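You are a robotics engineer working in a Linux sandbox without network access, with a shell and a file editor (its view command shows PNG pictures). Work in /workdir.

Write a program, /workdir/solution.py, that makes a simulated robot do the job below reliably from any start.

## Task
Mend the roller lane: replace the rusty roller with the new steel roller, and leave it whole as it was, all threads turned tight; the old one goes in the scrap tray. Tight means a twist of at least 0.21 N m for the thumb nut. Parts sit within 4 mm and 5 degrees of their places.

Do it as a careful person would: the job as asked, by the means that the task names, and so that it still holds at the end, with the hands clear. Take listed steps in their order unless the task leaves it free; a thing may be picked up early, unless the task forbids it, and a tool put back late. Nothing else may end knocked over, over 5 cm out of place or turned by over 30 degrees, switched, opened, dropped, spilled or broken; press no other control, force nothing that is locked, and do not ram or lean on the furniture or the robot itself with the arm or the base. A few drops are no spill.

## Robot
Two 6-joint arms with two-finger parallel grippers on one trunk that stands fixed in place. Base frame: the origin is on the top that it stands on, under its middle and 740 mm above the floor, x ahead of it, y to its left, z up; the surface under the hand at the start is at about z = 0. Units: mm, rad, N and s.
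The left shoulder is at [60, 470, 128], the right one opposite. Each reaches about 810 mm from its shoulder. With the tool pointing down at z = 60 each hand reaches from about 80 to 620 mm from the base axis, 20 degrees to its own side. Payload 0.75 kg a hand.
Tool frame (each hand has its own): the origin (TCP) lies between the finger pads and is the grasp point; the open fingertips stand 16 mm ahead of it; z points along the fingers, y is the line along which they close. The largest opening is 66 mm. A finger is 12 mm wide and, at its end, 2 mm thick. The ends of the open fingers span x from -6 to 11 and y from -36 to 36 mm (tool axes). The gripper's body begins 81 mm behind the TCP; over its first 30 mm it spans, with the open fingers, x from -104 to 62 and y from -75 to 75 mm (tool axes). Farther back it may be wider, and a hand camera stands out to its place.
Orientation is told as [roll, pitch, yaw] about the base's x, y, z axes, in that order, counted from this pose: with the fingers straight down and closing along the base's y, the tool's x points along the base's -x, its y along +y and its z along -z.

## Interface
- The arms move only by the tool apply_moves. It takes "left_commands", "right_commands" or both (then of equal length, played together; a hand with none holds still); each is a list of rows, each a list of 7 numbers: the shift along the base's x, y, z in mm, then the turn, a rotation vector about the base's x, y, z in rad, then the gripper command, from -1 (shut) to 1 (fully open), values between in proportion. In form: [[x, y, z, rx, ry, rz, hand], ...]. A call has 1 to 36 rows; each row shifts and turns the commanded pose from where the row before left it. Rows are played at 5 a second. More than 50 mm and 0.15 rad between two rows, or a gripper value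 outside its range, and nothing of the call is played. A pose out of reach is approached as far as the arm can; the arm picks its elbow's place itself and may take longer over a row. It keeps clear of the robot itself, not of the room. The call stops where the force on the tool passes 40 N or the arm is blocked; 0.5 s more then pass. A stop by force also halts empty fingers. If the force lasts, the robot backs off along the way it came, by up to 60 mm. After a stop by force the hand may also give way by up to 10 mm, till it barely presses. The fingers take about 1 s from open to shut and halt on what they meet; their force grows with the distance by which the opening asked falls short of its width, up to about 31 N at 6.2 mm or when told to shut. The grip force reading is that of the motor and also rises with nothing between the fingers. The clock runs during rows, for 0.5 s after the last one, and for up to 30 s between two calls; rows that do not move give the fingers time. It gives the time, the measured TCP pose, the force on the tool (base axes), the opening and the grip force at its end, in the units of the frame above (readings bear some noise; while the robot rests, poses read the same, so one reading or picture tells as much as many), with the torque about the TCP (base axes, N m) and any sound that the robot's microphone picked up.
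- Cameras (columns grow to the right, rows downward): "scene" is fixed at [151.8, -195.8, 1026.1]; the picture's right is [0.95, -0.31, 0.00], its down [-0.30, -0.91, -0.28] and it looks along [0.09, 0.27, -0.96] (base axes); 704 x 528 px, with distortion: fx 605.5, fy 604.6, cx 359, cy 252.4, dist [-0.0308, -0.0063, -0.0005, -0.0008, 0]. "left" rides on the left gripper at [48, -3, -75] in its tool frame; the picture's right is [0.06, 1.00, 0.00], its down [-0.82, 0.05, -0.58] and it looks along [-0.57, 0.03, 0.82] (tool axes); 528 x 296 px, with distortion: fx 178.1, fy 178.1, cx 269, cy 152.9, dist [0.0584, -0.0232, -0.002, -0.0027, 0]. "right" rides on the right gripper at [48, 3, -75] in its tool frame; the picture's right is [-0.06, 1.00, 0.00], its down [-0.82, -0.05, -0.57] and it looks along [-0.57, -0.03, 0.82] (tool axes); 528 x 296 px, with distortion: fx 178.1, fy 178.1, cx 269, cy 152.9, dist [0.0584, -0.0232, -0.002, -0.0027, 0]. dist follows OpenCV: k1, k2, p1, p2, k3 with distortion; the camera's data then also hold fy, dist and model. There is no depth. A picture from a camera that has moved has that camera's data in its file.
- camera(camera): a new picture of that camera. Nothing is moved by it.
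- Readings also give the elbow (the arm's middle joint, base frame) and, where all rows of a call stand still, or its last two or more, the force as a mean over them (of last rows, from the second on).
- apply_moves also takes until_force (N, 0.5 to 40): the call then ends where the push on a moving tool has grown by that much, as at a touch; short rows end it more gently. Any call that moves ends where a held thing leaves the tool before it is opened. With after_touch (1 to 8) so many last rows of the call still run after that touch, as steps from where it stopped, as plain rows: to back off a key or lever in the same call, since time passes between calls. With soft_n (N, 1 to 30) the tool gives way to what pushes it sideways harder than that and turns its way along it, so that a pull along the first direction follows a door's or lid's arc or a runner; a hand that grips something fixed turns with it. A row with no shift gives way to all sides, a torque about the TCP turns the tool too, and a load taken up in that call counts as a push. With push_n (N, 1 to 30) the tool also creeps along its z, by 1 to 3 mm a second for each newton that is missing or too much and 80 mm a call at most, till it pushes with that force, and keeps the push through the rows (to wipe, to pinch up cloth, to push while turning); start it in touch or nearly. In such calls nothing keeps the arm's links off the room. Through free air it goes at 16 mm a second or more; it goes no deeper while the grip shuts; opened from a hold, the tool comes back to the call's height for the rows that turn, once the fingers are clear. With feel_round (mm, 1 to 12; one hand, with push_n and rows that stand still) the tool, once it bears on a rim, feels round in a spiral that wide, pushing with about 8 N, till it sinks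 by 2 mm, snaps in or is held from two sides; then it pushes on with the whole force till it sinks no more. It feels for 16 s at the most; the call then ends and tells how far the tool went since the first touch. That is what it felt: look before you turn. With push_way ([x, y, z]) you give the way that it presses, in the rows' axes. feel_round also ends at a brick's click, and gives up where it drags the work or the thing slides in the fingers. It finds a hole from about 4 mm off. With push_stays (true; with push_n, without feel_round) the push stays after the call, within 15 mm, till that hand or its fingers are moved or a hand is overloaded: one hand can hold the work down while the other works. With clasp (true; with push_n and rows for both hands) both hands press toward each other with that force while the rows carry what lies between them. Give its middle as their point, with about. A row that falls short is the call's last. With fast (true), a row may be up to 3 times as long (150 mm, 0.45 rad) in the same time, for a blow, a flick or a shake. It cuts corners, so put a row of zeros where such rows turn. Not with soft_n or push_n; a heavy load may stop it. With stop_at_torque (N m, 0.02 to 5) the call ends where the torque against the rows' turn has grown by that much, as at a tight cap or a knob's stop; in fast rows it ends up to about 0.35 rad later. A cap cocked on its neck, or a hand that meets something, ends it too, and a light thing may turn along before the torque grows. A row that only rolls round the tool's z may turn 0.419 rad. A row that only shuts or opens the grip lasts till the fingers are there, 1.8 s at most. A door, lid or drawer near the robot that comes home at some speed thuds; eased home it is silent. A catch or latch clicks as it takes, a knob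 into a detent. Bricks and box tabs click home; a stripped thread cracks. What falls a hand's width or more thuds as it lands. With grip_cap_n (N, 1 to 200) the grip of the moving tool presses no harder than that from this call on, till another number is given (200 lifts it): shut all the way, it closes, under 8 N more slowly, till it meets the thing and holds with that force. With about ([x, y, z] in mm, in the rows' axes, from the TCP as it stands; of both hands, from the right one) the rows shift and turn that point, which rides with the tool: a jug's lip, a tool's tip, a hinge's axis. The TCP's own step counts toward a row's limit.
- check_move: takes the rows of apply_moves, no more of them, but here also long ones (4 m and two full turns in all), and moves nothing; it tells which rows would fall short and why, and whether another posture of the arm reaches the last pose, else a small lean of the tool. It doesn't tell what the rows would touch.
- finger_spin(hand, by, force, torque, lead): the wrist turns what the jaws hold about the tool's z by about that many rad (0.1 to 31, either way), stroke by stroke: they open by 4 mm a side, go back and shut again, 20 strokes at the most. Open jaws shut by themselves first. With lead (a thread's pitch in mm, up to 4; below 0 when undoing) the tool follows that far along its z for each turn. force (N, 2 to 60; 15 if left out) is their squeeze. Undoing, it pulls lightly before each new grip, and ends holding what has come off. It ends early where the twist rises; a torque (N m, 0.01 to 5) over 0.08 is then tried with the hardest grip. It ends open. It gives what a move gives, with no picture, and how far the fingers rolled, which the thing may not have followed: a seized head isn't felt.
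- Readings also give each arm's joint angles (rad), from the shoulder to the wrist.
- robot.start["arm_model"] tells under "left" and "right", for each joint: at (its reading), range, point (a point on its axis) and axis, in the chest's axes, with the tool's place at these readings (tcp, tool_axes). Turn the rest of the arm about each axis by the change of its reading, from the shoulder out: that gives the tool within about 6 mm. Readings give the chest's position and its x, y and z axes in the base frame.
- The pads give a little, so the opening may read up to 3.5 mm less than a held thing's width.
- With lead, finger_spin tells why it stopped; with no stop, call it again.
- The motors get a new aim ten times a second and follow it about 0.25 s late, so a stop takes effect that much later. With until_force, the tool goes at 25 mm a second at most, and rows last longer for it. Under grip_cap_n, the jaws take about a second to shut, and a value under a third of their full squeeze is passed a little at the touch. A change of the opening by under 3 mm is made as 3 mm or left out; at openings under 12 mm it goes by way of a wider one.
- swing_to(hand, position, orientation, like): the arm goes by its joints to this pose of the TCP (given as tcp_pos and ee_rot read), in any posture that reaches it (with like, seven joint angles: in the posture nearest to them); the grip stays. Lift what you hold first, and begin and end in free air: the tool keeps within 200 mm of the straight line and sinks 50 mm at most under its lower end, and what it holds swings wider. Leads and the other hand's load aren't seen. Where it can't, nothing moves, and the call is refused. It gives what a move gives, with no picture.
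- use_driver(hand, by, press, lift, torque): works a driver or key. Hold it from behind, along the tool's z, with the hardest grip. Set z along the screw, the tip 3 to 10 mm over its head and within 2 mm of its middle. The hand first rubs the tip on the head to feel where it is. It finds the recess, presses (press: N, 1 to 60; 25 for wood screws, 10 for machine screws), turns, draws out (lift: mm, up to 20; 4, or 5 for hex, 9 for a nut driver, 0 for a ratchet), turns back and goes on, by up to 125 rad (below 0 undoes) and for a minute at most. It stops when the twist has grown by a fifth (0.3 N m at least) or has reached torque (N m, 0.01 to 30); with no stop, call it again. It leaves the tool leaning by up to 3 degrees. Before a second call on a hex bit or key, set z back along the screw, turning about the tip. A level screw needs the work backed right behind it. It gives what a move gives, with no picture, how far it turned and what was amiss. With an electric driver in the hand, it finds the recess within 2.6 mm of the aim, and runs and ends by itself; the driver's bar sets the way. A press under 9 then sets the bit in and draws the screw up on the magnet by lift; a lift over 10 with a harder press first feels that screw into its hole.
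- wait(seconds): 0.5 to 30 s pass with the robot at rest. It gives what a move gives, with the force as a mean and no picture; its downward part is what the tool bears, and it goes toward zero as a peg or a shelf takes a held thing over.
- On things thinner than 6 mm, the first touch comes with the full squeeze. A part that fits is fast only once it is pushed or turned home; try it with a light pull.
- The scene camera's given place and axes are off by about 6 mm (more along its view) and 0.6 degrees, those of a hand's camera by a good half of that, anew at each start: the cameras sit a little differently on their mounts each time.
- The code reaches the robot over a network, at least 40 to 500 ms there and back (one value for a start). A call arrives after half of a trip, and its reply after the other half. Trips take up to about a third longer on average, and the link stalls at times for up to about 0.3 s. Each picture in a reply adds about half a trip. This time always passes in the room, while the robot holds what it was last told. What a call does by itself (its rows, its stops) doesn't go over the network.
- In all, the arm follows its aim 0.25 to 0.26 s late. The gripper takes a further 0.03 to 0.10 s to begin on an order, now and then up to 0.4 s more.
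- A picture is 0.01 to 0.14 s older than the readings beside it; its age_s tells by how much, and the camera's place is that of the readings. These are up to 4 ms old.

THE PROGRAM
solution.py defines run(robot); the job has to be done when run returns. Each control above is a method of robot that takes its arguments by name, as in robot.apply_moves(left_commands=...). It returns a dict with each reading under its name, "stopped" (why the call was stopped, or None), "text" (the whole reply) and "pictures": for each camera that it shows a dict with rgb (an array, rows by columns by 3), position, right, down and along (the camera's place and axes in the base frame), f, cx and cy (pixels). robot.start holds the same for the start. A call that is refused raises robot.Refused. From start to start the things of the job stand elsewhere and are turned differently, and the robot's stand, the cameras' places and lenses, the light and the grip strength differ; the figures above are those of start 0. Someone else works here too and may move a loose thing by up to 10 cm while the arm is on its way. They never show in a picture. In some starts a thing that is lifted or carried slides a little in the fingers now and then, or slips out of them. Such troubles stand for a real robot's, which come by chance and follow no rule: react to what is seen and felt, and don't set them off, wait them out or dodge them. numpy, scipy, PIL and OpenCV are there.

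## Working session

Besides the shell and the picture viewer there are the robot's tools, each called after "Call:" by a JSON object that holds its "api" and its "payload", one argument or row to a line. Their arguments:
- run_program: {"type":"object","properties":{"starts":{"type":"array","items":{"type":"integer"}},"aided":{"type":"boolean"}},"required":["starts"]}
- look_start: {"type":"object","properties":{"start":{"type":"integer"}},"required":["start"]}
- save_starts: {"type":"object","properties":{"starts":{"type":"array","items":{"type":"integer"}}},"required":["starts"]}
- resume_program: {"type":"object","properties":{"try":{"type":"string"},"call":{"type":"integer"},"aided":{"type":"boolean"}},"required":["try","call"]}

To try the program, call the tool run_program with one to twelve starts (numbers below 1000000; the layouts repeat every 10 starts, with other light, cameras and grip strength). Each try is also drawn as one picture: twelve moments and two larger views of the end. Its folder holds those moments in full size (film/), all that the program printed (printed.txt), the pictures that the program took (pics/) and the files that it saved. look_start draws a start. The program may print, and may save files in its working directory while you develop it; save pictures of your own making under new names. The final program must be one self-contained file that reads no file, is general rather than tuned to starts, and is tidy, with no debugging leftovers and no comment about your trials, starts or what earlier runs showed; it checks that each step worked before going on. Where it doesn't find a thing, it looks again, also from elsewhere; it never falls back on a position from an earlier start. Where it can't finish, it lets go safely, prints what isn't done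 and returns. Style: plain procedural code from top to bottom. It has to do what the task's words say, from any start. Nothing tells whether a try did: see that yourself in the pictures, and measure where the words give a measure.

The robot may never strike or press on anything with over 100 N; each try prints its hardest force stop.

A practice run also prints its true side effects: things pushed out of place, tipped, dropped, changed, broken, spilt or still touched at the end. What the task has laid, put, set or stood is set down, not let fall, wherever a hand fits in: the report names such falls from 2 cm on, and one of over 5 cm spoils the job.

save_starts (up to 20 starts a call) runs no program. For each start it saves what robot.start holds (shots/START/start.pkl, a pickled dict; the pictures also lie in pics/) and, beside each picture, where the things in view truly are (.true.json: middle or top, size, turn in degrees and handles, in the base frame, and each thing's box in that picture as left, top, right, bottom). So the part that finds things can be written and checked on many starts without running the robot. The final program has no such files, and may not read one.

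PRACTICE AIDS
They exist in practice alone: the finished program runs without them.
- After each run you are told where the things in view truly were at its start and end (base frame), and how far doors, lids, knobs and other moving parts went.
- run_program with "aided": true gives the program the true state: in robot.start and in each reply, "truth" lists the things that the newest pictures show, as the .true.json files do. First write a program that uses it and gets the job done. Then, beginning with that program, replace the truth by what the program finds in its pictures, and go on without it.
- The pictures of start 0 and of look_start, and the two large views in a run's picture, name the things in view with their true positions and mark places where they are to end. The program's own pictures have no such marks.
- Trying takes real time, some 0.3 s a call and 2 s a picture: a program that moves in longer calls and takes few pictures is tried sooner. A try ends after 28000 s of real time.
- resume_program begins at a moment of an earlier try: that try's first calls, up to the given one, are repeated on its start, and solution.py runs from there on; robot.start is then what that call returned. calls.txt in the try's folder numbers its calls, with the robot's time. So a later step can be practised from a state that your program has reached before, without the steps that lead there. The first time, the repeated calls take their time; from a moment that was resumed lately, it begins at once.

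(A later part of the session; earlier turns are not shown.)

```bash
cd /workdir && ls runs | tail -30 && wc -l src/* && cat src/a_geom.py src/b_model.py
```

```text
018_start0
019_start11
019_start12
019_start13
019_start14
019_start15
019_start16
019_start17
019_start18
020_start16
021_start0
021_start1
021_start2
021_start3
021_start5
021_start6
021_start7
021_start8
025_start20
025_start21
025_start22
025_start23
025_start24
025_start25
025_start26
025_start27
025_start28
025_start29
025_start4
025_start5
   65 src/a_geom.py
   93 src/b_model.py
  284 src/c_vision.py
   63 src/d_fingers.py
  316 src/e_arm.py
  351 src/f_bench.py
  170 src/g_parts.py
  106 src/h_nut.py
  106 src/y_run.py
 1554 total
import cv2
import numpy as np
from scipy.spatial.transform import Rotation

inv = np.linalg.inv
norm = np.linalg.norm
DEG = np.pi / 180


class Trouble(Exception):
    """A step did not work."""


# ---------------------------------------------------------------- poses (4 x 4, mm)

def pose(xyz=(0, 0, 0), turn=(0, 0, 0)):
    T = np.eye(4)
    T[:3, :3] = cv2.Rodrigues(np.array(turn, float))[0]
    T[:3, 3] = xyz
    return T


def flat(x, y, z, yaw=0.0):
    return pose((x, y, z), (0, 0, yaw))


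def turn_of(T):
    return Rotation.from_matrix(T[:3, :3]).as_rotvec()


def yaw_of(T):
    return np.arctan2(T[1, 0], T[0, 0])


def apply(T, points):
    return np.asarray(points, float) @ T[:3, :3].T + T[:3, 3]


def gap(T, base):
    """The shift and the turn (about the base's axes) that lead from base to T."""
    return np.r_[T[:3, 3] - base[:3, 3], turn_of(T @ inv(base))]


def nudged(T, step):
    """T shifted and turned about its own origin by a gap."""
    out = pose(turn=step[3:]) @ T
    out[:3, 3] = T[:3, 3] + step[:3]
    return out


def raised(T, height):
    return pose((0, 0, height)) @ T


def levelled(T):
    return flat(*T[:3, 3], yaw_of(T))


def wrap(angle, period=2 * np.pi):
    return (angle + period / 2) % period - period / 2


def ramp(x, low, high):
    return np.clip((x - low) / (high - low), 0, 1)


# ---------------------------------------------------------------- the things, in mm
# The lane's frame: x along the bars, y along the rollers, z up from the bench.
# A part's frame: in its middle, x along its length, z up.

BENCH, BLUE, YELLOW, RED, RUST, STEEL, GREY, HOLE = range(8)

SIDE_Y, PIN_X = 85.5, 110.0
SLOTS = 55.0 * (np.arange(6) - 2.5)
AXLE_Z, SIDE_TOP, PIN_TOP, STUD_TOP = 45.0, 50.0, 85.0, 102.0
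PITCH = 1.25


def box(centre, size, stuff):
    return None, np.array(centre, float), np.array(size, float) / 2, stuff


def rod(axis, centre, diameter, length, stuff):
    half = np.full(3, diameter / 2)
    half[axis] = length / 2
    return axis, np.array(centre, float), half, stuff


def make_body(solids):
    """A body is a list of boxes and rods, with points along their sharp edges."""
    points, tangents = [], []
    for axis, centre, half, _ in solids:
        for k in range(3) if axis is None else [axis]:
            along, u, v = np.roll(np.eye(3), -k, 0)
            if axis is None:
                steps = np.arange(0.5 - half[k], half[k], 1.0)
                for a, b in ((-1, -1), (-1, 1), (1, -1), (1, 1)):
                    points.append(centre + half * (a * u + b * v) + np.outer(steps, along))
                    tangents.append(np.tile(along, (len(steps), 1)))
            else:
                angles = np.linspace(0, 2 * np.pi, max(24, int(6 * half[k - 1])), endpoint=False)[:, None]
                for end in (-1, 1):
                    points.append(centre + half * (end * along + np.cos(angles) * u + np.sin(angles) * v))
                    tangents.append(np.cos(angles) * v - np.sin(angles) * u)
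    return {"solids": solids, "points": np.vstack(points), "tangents": np.vstack(tangents)}


def placed(solids, T):
    """The solids at a pose that is turned by quarter turns only."""
    swap = np.round(np.abs(T[:3, :3]))
    return [(axis if axis is None else int(swap[:, axis].argmax()), apply(T, centre), swap @ half, stuff)
            for axis, centre, half, stuff in solids]


def frame_solids():
    solids = [box((x, 0, 9.5), (36, 221, 19), BLUE) for x in (-PIN_X, PIN_X)]
    teeth = np.r_[-164, np.c_[SLOTS - 5.8, SLOTS + 5.8].ravel(), 164].reshape(-1, 2)
    for y in (-SIDE_Y, SIDE_Y):
        solids.append(box((0, y, 29.5), (328, 18, 23), BLUE))
        solids += [box(((a + b) / 2, y, 45.5), (b - a, 18, 9), BLUE) for a, b in teeth]
        solids.append(rod(2, (0, y, STUD_TOP - 7.5), 8, 14, STEEL))
        solids += [rod(2, (x, y, PIN_TOP - 4), 6, 6, STEEL) for x in (-PIN_X, PIN_X)]
    return solids


def roller_solids(stuff):
    return [rod(0, (0, 0, 0), 32, 143.5, stuff), rod(0, (0, 0, 0), 8, 184, STEEL)]


def bar_solids(height, stuff):
    holes = [rod(2, (x, 0, height / 2), size, 0.1, HOLE) for x, size in ((-PIN_X, 7), (0, 9.6), (PIN_X, 7))]
    return [box((0, 0, 0), (330, 18, height), stuff)] + holes


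def nut_solids():
    return [rod(2, (0, 0, 3), 30, 10, RED), rod(2, (0, 0, 0.05), 15.5, 16.1, YELLOW), rod(2, (0, 0, 8.1), 9.2, 0.1, HOLE)]


def make_thing(name, solids, **facts):
    """at is the thing's pose in the room; place is its pose in the lane's frame while it sits there."""
    body = make_body(solids)
    return {"name": name, "body": body, "half": np.abs(body["points"]).max(0), "at": None, "place": None,
            "spot": None, "share": 0.45, **facts}


def make_roller(name, stuff):
    return make_thing(name, roller_solids(stuff), kind="roller", width=32, gap=12, hold=flat(2, 0, 8),
                      share=0.3 if stuff == STEEL else 0.4)


def make_bar(name, height, stuff, home):
    return make_thing(name, bar_solids(height, stuff), kind="bar", width=18, gap=16, hold=flat(3.8, 0, 18.5 - height / 2 + (height > 20) * 4),
                      home=home, place=home)


def make_nut(name, home):
    return make_thing(name, nut_solids(), kind="nut", width=30, gap=12, hold=flat(0, 0, 11.5), home=home, place=home)
```

```bash
cd /workdir && cat src/c_vision.py src/d_fingers.py
```

```text
# ---------------------------------------------------------------- pictures

BROWN = np.float32([125, 94, 59])


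def colour_maps(rgb):
    """How much each pixel looks like each material, from 0 to 1. The bench's brown sets the exposure."""
    soft = cv2.GaussianBlur(rgb, (0, 0), 0.6)
    for _ in range(2):
        r, g, b = cv2.split(soft)
        hue, tint = (g - b) / np.maximum(r - b, 4), (r - b) / (r + 10)
        brown = (np.abs(hue - 0.53) < 0.12) & (np.abs(tint - 0.49) < 0.13) & (r > 50)
        if brown.mean() > 0.05:
            soft = soft * (BROWN / np.median(soft[::3, ::3][brown[::3, ::3]], 0)) ** 0.7
    maps = np.zeros((8,) + r.shape, np.float32)
    maps[BLUE] = ramp((b - r) / (b + 12), 0.12, 0.35)
    maps[YELLOW] = ramp(hue, 0.62, 0.72) * ramp(tint + 0.25 * ramp(r, 190, 240), 0.34, 0.46) * ramp(r, 70, 110)
    maps[RED] = ramp(hue, 0.30, 0.18) * ramp(tint, 0.14, 0.26) * ramp(r, 40, 70)
    maps[RUST] = ramp(hue, 0.18, 0.28) * ramp(hue, 0.49, 0.42) * ramp(tint, 0.42, 0.54) * ramp(r, 30, 55)
    plain = (1 - maps[BLUE]) * (1 - maps[RED]) * (1 - maps[YELLOW])
    maps[STEEL] = plain * ramp(tint, 0.45, 0.37) * ramp(g, 45, 80)
    maps[GREY] = plain * ramp(tint, 0.38, 0.26) * ramp(g, 150, 110)
    maps[BENCH] = ramp(tint, 0.35, 0.44) * ramp(tint, 0.68, 0.60) * ramp(hue, 0.36, 0.45) * ramp(hue, 0.72, 0.63)
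    maps[HOLE] = -1.5 * np.log(r + g + b + 20)
    return maps


def make_view(picture, gains=1):
    rgb = np.float32(np.minimum(picture["rgb"] * gains, 255 * np.min(gains)))
    T = np.eye(4)
    T[:3, :3] = Rotation.from_matrix(np.array([picture[k] for k in ("right", "down", "along")]).T).as_matrix()
    T[:3, 3] = picture["position"]
    return {"rgb": rgb, "maps": colour_maps(rgb), "T": T, "free": np.ones(rgb.shape[:2], bool),
            "f": np.array([picture["f"], picture.get("fy", picture["f"])]),
            "c": np.array([picture["cx"], picture["cy"]]),
            "dist": np.array(picture.get("dist", np.zeros(5)), float)}


def distort(view, xy):
    k1, k2, p1, p2, k3 = view["dist"]
    x, y = xy[..., 0], xy[..., 1]
    r2 = x * x + y * y
    q = np.minimum(r2, 3.2)
    k = 1 + q * (k1 + q * (k2 + q * k3))
    return np.stack([x * k + 2 * p1 * x * y + p2 * (r2 + 2 * x * x), y * k + p1 * (r2 + 2 * y * y) + 2 * p2 * x * y], -1)


def project(view, points):
    """Pixels of points given in the camera's frame."""
    xy = np.clip(points[..., :2] / np.maximum(points[..., 2:], 1e-3), -6, 6)
    return distort(view, xy) * view["f"] + view["c"]


def rays(view, pixels):
    """Directions in the camera's frame (z = 1) that the pixels look along."""
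    goal = (np.asarray(pixels, float) - view["c"]) / view["f"]
    xy = goal.copy()
    for _ in range(8):
        xy += goal - distort(view, xy)
    return np.concatenate([xy, np.ones(xy.shape[:-1] + (1,))], -1)


def usable(view, pixels, margin=2):
    height, width = view["free"].shape
    x, y = np.round(pixels[..., 0]).astype(int), np.round(pixels[..., 1]).astype(int)
    inside = (x >= margin) & (x < width - margin) & (y >= margin) & (y < height - margin)
    return inside & view["free"][np.clip(y, 0, height - 1), np.clip(x, 0, width - 1)]


def sample(image, pixels):
    pixels = pixels.astype(np.float32)
    return cv2.remap(image, pixels[..., 0], pixels[..., 1], cv2.INTER_LINEAR, borderMode=cv2.BORDER_REPLICATE)


def cast(things, directions):
    """Depth and material of the first thing that each ray meets. Poses are in the camera's frame."""
    depth = np.full(len(directions), np.inf)
    material = np.full(len(directions), BENCH)
    for body, T in things:
        eye = inv(T)[:3, 3]
        d = T[:3, :3].T @ directions.T
        d[np.abs(d) < 1e-9] = 1e-9
        slowness = 1 / d
        width = np.abs(slowness)
        for axis, centre, half, stuff in body["solids"]:
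            o = eye - centre
            middle, reach = -o[:, None] * slowness, half[:, None] * width
            near, far = (middle - reach).max(0), (middle + reach).min(0)
            hit = np.flatnonzero((near < far) & (near > 0) & (near < depth))
            near, far = near[hit], far[hit]
            if axis is not None:
                i, j = (axis + 1) % 3, (axis + 2) % 3
                a, b = d[i, hit] ** 2 + d[j, hit] ** 2, o[i] * d[i, hit] + o[j] * d[j, hit]
                square = b * b - a * (o[i] ** 2 + o[j] ** 2 - half[i] ** 2)
                root = np.sqrt(np.maximum(square, 0))
                near = np.maximum(near, (-b - root) / a)
                inside = (square > 0) & (near < np.minimum(far, (root - b) / a)) & (near < depth[hit])
                hit, near = hit[inside], near[inside]
            depth[hit], material[hit] = near, stuff
    return depth, material


def outline(body, eye):
    """Points and tangents, about 1 mm apart, on a body's edges and on its cylinders' sides as seen from the eye."""
    points, tangents = [body["points"]], [body["tangents"]]
    for axis, centre, half, _ in body["solids"]:
        if axis is not None and half[axis] > 3:
            along, radius = np.eye(3)[axis], half[axis - 1]
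            toward = (eye - centre) * (1 - along)
            share = min(radius / norm(toward), 1.0)
            toward = toward / norm(toward)
            for side in (-1, 1):
                rim = centre + radius * (share * toward + side * np.sqrt(1 - share ** 2) * np.cross(along, toward))
                line = rim + np.outer(np.arange(1 - half[axis], half[axis]), along)
                points.append(line)
                tangents.append(np.tile(along, (len(line), 1)))
    return np.vstack(points), np.vstack(tangents)


def expected_edges(view, body, T, others):
    """The body's edges that should show in the picture, with the materials on their two sides."""
    points, tangents = outline(body, inv(T)[:3, 3])
    seen = apply(T, points)
    pixels = project(view, seen)
    keep = np.flatnonzero((seen[:, 2] > 15) & usable(view, pixels, 4))
    points, tangents, seen, pixels = points[keep], tangents[keep], seen[keep], pixels[keep]
    way = project(view, seen + 0.2 * tangents @ T[:3, :3].T) - pixels
    normals = way[:, ::-1] * [1, -1] / (norm(way, axis=1, keepdims=True) + 1e-9)
    things = [(body, T)] + list(others)
    keep = np.flatnonzero(cast(things, seen / seen[:, 2:])[0] > seen[:, 2] - 0.7)
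    cells = pixels[keep] // 4 @ [4, 4000] + np.round(np.arctan2(*normals[keep].T) / (np.pi / 4)) % 4
    keep = keep[np.unique(cells, return_index=True)[1]]
    points, pixels, normals = points[keep], pixels[keep], normals[keep]
    beside = pixels + np.array([-2.2, -0.3, 0.3, 2.2])[:, None, None] * normals
    stuff = cast(things, rays(view, beside).reshape(-1, 3))[1].reshape(4, -1)
    keep = (stuff[0] == stuff[1]) & (stuff[2] == stuff[3]) & (stuff[1] != stuff[2]) & usable(view, beside).all(0)
    return points[keep], pixels[keep], normals[keep], stuff[1][keep], stuff[2][keep]


def summit(curves, best):
    """Where between its neighbours each curve's peak lies, in steps."""
    a, b, c = (curves[np.arange(len(best)), best + k] for k in (-1, 0, 1))
    return np.clip(0.5 * (a - c) / np.minimum(a - 2 * b + c, -1e-6), -1, 1)


def refine(misses, x, trust, prior, reach):
    """Robust least squares on misses in pixels over a shift and a turn. Returns them and their covariance."""
    for width in np.geomspace(reach, max(0.22 * reach, 0.55), 5):
        miss = misses(x)
        J = np.array([(misses(x + step) - miss) / step.sum() for step in np.diag([1e-2] * 3 + [1e-4] * 3)]).T
        weight = trust / (1 + (miss / width) ** 2) ** 2
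        cov = inv(J.T @ (J * weight[:, None]) + prior)
        x = x - cov @ (J.T @ (weight * miss) + prior @ x)
    return x, cov


def find_edges(view, pixels, normals, before, behind, reach):
    """How far along its normal each edge truly lies, and whether it was found."""
    steps = np.arange(-reach - 3, reach + 3.01, 0.5)
    line = pixels[:, None] + steps[:, None] * normals[:, None]
    maps = np.array([sample(m, line) for m in view["maps"]])
    rows = np.arange(len(pixels))
    sign = maps[before, rows] * (behind != HOLE)[:, None] - maps[behind, rows] * (before != HOLE)[:, None]
    side = normals[:, None, ::-1] * [1, -1]
    colour = sum(sample(view["rgb"], line + k * side) for k in (-0.8, 0, 0.8)) / 3
    count = len(steps) - 12
    contrast = sum(sign[:, 6 - k:6 - k + count] - sign[:, 6 + k:6 + k + count] for k in (2, 3, 4, 5)) / 4
    slope = norm(colour[:, 7:7 + count] - colour[:, 5:5 + count], axis=2)
    peak = (slope >= np.roll(slope, 1, 1)) & (slope >= np.roll(slope, -1, 1)) & usable(view, line[:, 6:6 + count])
    peak[:, [0, -1]] = False
    score = np.where(peak, np.minimum(contrast, 1.5) + 0.5 * slope / (slope + 30) - 0.35 * np.abs(steps[6:-6]) / reach, -9)
    best = np.clip(score.argmax(1), 1, count - 2)
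    return steps[6 + best] + 0.5 * summit(slope, best), peak[rows, best] & (contrast[rows, best] > 0.45) & (slope[rows, best] > 4)


def fit(view, body, T0, pivot, spread, others=(), reaches=(10, 6, 4, 3)):
    """Refines a body's pose in the camera's frame on the picture's edges.

    T0 is the pose expected; spread is how far it may be off (or the covariance), along and about the axes of pivot.
    others are bodies with their poses, which hide it or show behind it.
    """
    spread = np.asarray(spread, float)
    prior = inv(spread if spread.ndim == 2 else np.diag(spread ** 2))
    back = inv(pivot)
    x = np.zeros(6)

    def moved(values):
        return pivot @ pose(values[:3], values[3:]) @ back @ T0

    result = {"T": T0, "share": 0.0, "count": 0, "x": x, "cov": inv(prior)}
    for reach in reaches:
        points, pixels, normals, before, behind = expected_edges(view, body, moved(x), others)
        if len(points) < 8:
            return result
        offset, found = find_edges(view, pixels, normals, before, behind, reach)
        if found.sum() < 8:
            return result
        points, normals = points[found], normals[found]
        goal = (pixels[found] * normals).sum(1) + offset[found]

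        def misses(values):
            return (project(view, apply(moved(values), points)) * normals).sum(1) - goal

        x, cov = refine(misses, x, 0.4, prior, reach)
        good = np.abs(misses(x)) < 1.2
        result = {"T": moved(x), "share": good.sum() / len(found), "count": int(good.sum()), "x": x, "cov": cov}
    return result


def from_above(view, image, grid, height):
    """A picture's values at the places of a level grid, and which of those the picture shows."""
    seen = apply(inv(view["T"]), np.dstack([grid, np.full(grid.shape[:2], height)]))
    pixels = project(view, seen)
    shown = usable(view, pixels) & (seen[..., 2] > 0.3 * norm(seen, axis=2))
    return sample(image, pixels), shown.astype(np.float32)


def square_grid(centre, cells, size):
    steps = size * np.arange(-cells, cells + 1)
    return np.dstack(np.meshgrid(centre[0] + steps, centre[1] + steps))


def white_balance(picture):
    """A camera's gains that give the bench, the commonest brownish colour within reach, its usual tint."""
    view = make_view(picture)
    grid = np.dstack(np.meshgrid(np.arange(60, 460, 4.0), np.arange(-450, 450, 4.0)))
    colours, shown = from_above(view, cv2.GaussianBlur(view["rgb"], (0, 0), 1.5), grid, 0.0)
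    casts = np.log((colours[(shown > 0) & (colours[..., 0] > 45)] + 0.5) / BROWN)
    casts -= casts.mean(1, keepdims=True)
    counts, edges, _ = np.histogram2d(casts[:, 0], casts[:, 2], 60, [(-0.3, 0.3)] * 2)
    red, blue = edges[list(np.unravel_index(cv2.GaussianBlur(counts, (0, 0), 1.5).argmax(), counts.shape))] + 0.005
    return np.exp([-red, red + blue, -blue])


def top_view(body, grid):
    """Material and height of the body, seen from straight above, at the places of a grid in its frame."""
    material, top = np.full(grid.shape[:-1], BENCH), np.full(grid.shape[:-1], -np.inf)
    for axis, centre, half, stuff in body["solids"]:
        off = np.abs(grid - centre[:2]) / half[:2]
        hit = ((norm(off, axis=-1) if axis == 2 else off.max(-1)) <= 1) & (top < centre[2] + half[2])
        material[hit], top[hit] = stuff, centre[2] + half[2]
    return material, top


def depth_in(mask, size):
    """How far each cell lies inside a mask, in mm."""
    return size * np.minimum(cv2.distanceTransform(np.uint8(mask), cv2.DIST_L2, 5), 1000)


def search(view, thing, near, radius, turns, barred):
    """Looks for a thing that lies level within a radius of a pose, turned by one of the turns.

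    Returns the best pose and its score, 1 for a perfect match. barred tells which places to leave out.
    """
    size = 2.0 if thing["half"][1] < 40 else 3.0
    cells, reach = int((norm(thing["half"][:2]) + 24) / size), int(radius / size)
    material, _ = top_view(thing["body"], square_grid((0, 0), cells, size))
    grid = square_grid(near[:2, 3], cells + reach, size)
    value, shown = from_above(view, view["maps"][BENCH] + view["maps"][RED], grid, near[2, 3])
    foreign = cv2.blur(shown * (1 - value), (7, 7)) > 0.4
    alone = (depth_in(depth_in(foreign, size) < 55, size) > 62) | (thing["kind"] == "lane")
    layers = []
    for stuff in set(range(BLUE, HOLE)) & set(material.ravel()):
        inside = np.float32(material == stuff)
        if inside.sum() > 0.08 * (material != BENCH).sum() and (stuff != YELLOW or thing["kind"] != "nut"):
            away = depth_in(material != stuff, size)
            height = near[2, 3] + np.median([centre[2] for _, centre, _, other in thing["body"]["solids"] if other == stuff])
            value, shown = from_above(view, view["maps"][stuff], grid, height)
            ring = np.float32((away > 8) & (away < 22))
            layers += [(shown * (1.5 * (value * alone) - 0.5), inside / inside.sum()), (-shown * value, ring / ring.sum())]
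    places = square_grid(near[:2, 3], reach, size)
    cost = 0.05 * norm(places - near[:2, 3], axis=2) / radius + 9 * barred(places)
    best = (near, -9.0)
    for turn in turns:
        yaw = yaw_of(near) + turn
        M = cv2.getRotationMatrix2D((cells, cells), -yaw / DEG, 1)
        score = sum(cv2.matchTemplate(image, cv2.warpAffine(mask, M, mask.shape), cv2.TM_CCORR) for image, mask in layers)
        score = 2 * score / len(layers) - cost
        row, column = np.unravel_index(score.argmax(), score.shape)
        if score[row, column] > best[1]:
            best = (flat(*places[row, column], near[2, 3], yaw), float(score[row, column]))
    return best


# ---------------------------------------------------------------- the hand cameras

def finger_corners(opening, side):
    """A finger's outline in the tool's frame: near edge, the two corners of the tip, far edge."""
    corners = np.array([[15.27, 17.33, -19.1], [8.83, 0.18, 15.9], [-1.16, -0.1, 15.08], [-15.96, 4.06, -24.92]])
    return (corners + [0, opening / 2, 0]) * [1, side, 1]


def hide_fingers(view, mount, opening):
    mask = np.zeros(view["free"].shape, np.uint8)
    for side in (-1, 1):
        a, b, c, d = finger_corners(opening, side)
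        path = np.array([a + [0, 150 * side, 0], a, b, c, d, c + 1.8 * (d - c)])
        dense = np.vstack([np.linspace(p, q, 12) for p, q in zip(path, path[1:])])
        edge = project(view, apply(inv(mount), dense))
        out = view["c"][0] + 900 * side
        rim = np.vstack([[out, edge[0, 1]], edge, [edge[-1, 0], 900], [out, 900]])
        cv2.fillPoly(mask, [np.round(rim).astype(np.int32)], 1)
    view["free"] = cv2.dilate(mask, np.ones((3, 3), np.uint8)) == 0


def hide_body(view, body, T):
    seen = apply(T, body["points"])
    hull = cv2.convexHull(np.round(project(view, seen[seen[:, 2] > 20])).astype(np.int32))
    mask = cv2.fillConvexPoly(np.zeros(view["free"].shape, np.uint8), hull, 1)
    view["free"] &= cv2.dilate(mask, np.ones((3, 3), np.uint8)) == 0


def fit_mount(view, opening, nominal):
    """The camera's true pose in the tool's frame, from the fingers' outlines in its picture."""
    spread = np.array([3, 2.5, 4, 0.004, 0.004, 0.004])
    points, tangents = [], []
    for side in (-1, 1):
        corners = finger_corners(opening, side)
        for k, shares in enumerate((np.linspace(0.1, 0.92, 14), np.linspace(0.25, 0.75, 6), np.linspace(0.08, 0.95, 14))):
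            points.append(corners[k] + np.outer(shares, corners[k + 1] - corners[k]))
            tangents.append(np.tile(side * (corners[k + 1] - corners[k]), (len(shares), 1)))
    points, tangents = np.vstack(points), np.vstack(tangents)
    rows = np.arange(len(points))

    def mount(values):
        return pose(values[:3]) @ nominal @ pose(turn=values[3:])

    x = np.zeros(6)
    for reach in (20, 14, 9, 5, 3, 3):
        pixels = project(view, apply(inv(mount(x)), points))
        way = project(view, apply(inv(mount(x)), points + 0.01 * tangents)) - pixels
        normals = way[:, ::-1] * [-1, 1] / norm(way, axis=1, keepdims=True)
        steps = np.arange(-reach - 1, reach + 1.01, 0.5)
        red = sample(view["rgb"][:, :, 0], pixels[:, None] + steps[:, None] * normals[:, None])
        rise = red[:, 4:] - red[:, :-4]
        best = np.clip((rise / (red[:, 4:] + red[:, :-4] + 30) * (red[:, :-4] < 80)).argmax(1), 1, rise.shape[1] - 2)
        for _ in range(2):
            best = np.clip(best + np.argmax([rise[rows, best + k] for k in (-1, 0, 1)], 0) - 1, 1, rise.shape[1] - 2)
        goal = (pixels * normals).sum(1) + steps[best + 2] + 0.5 * summit(rise, best)

        def misses(values):
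            return (project(view, apply(inv(mount(values)), points)) * normals).sum(1) - goal

        x, _ = refine(misses, x, 2.0 * (rise[rows, best] > 15), np.diag(spread ** -2), reach)
    return mount(x)
```

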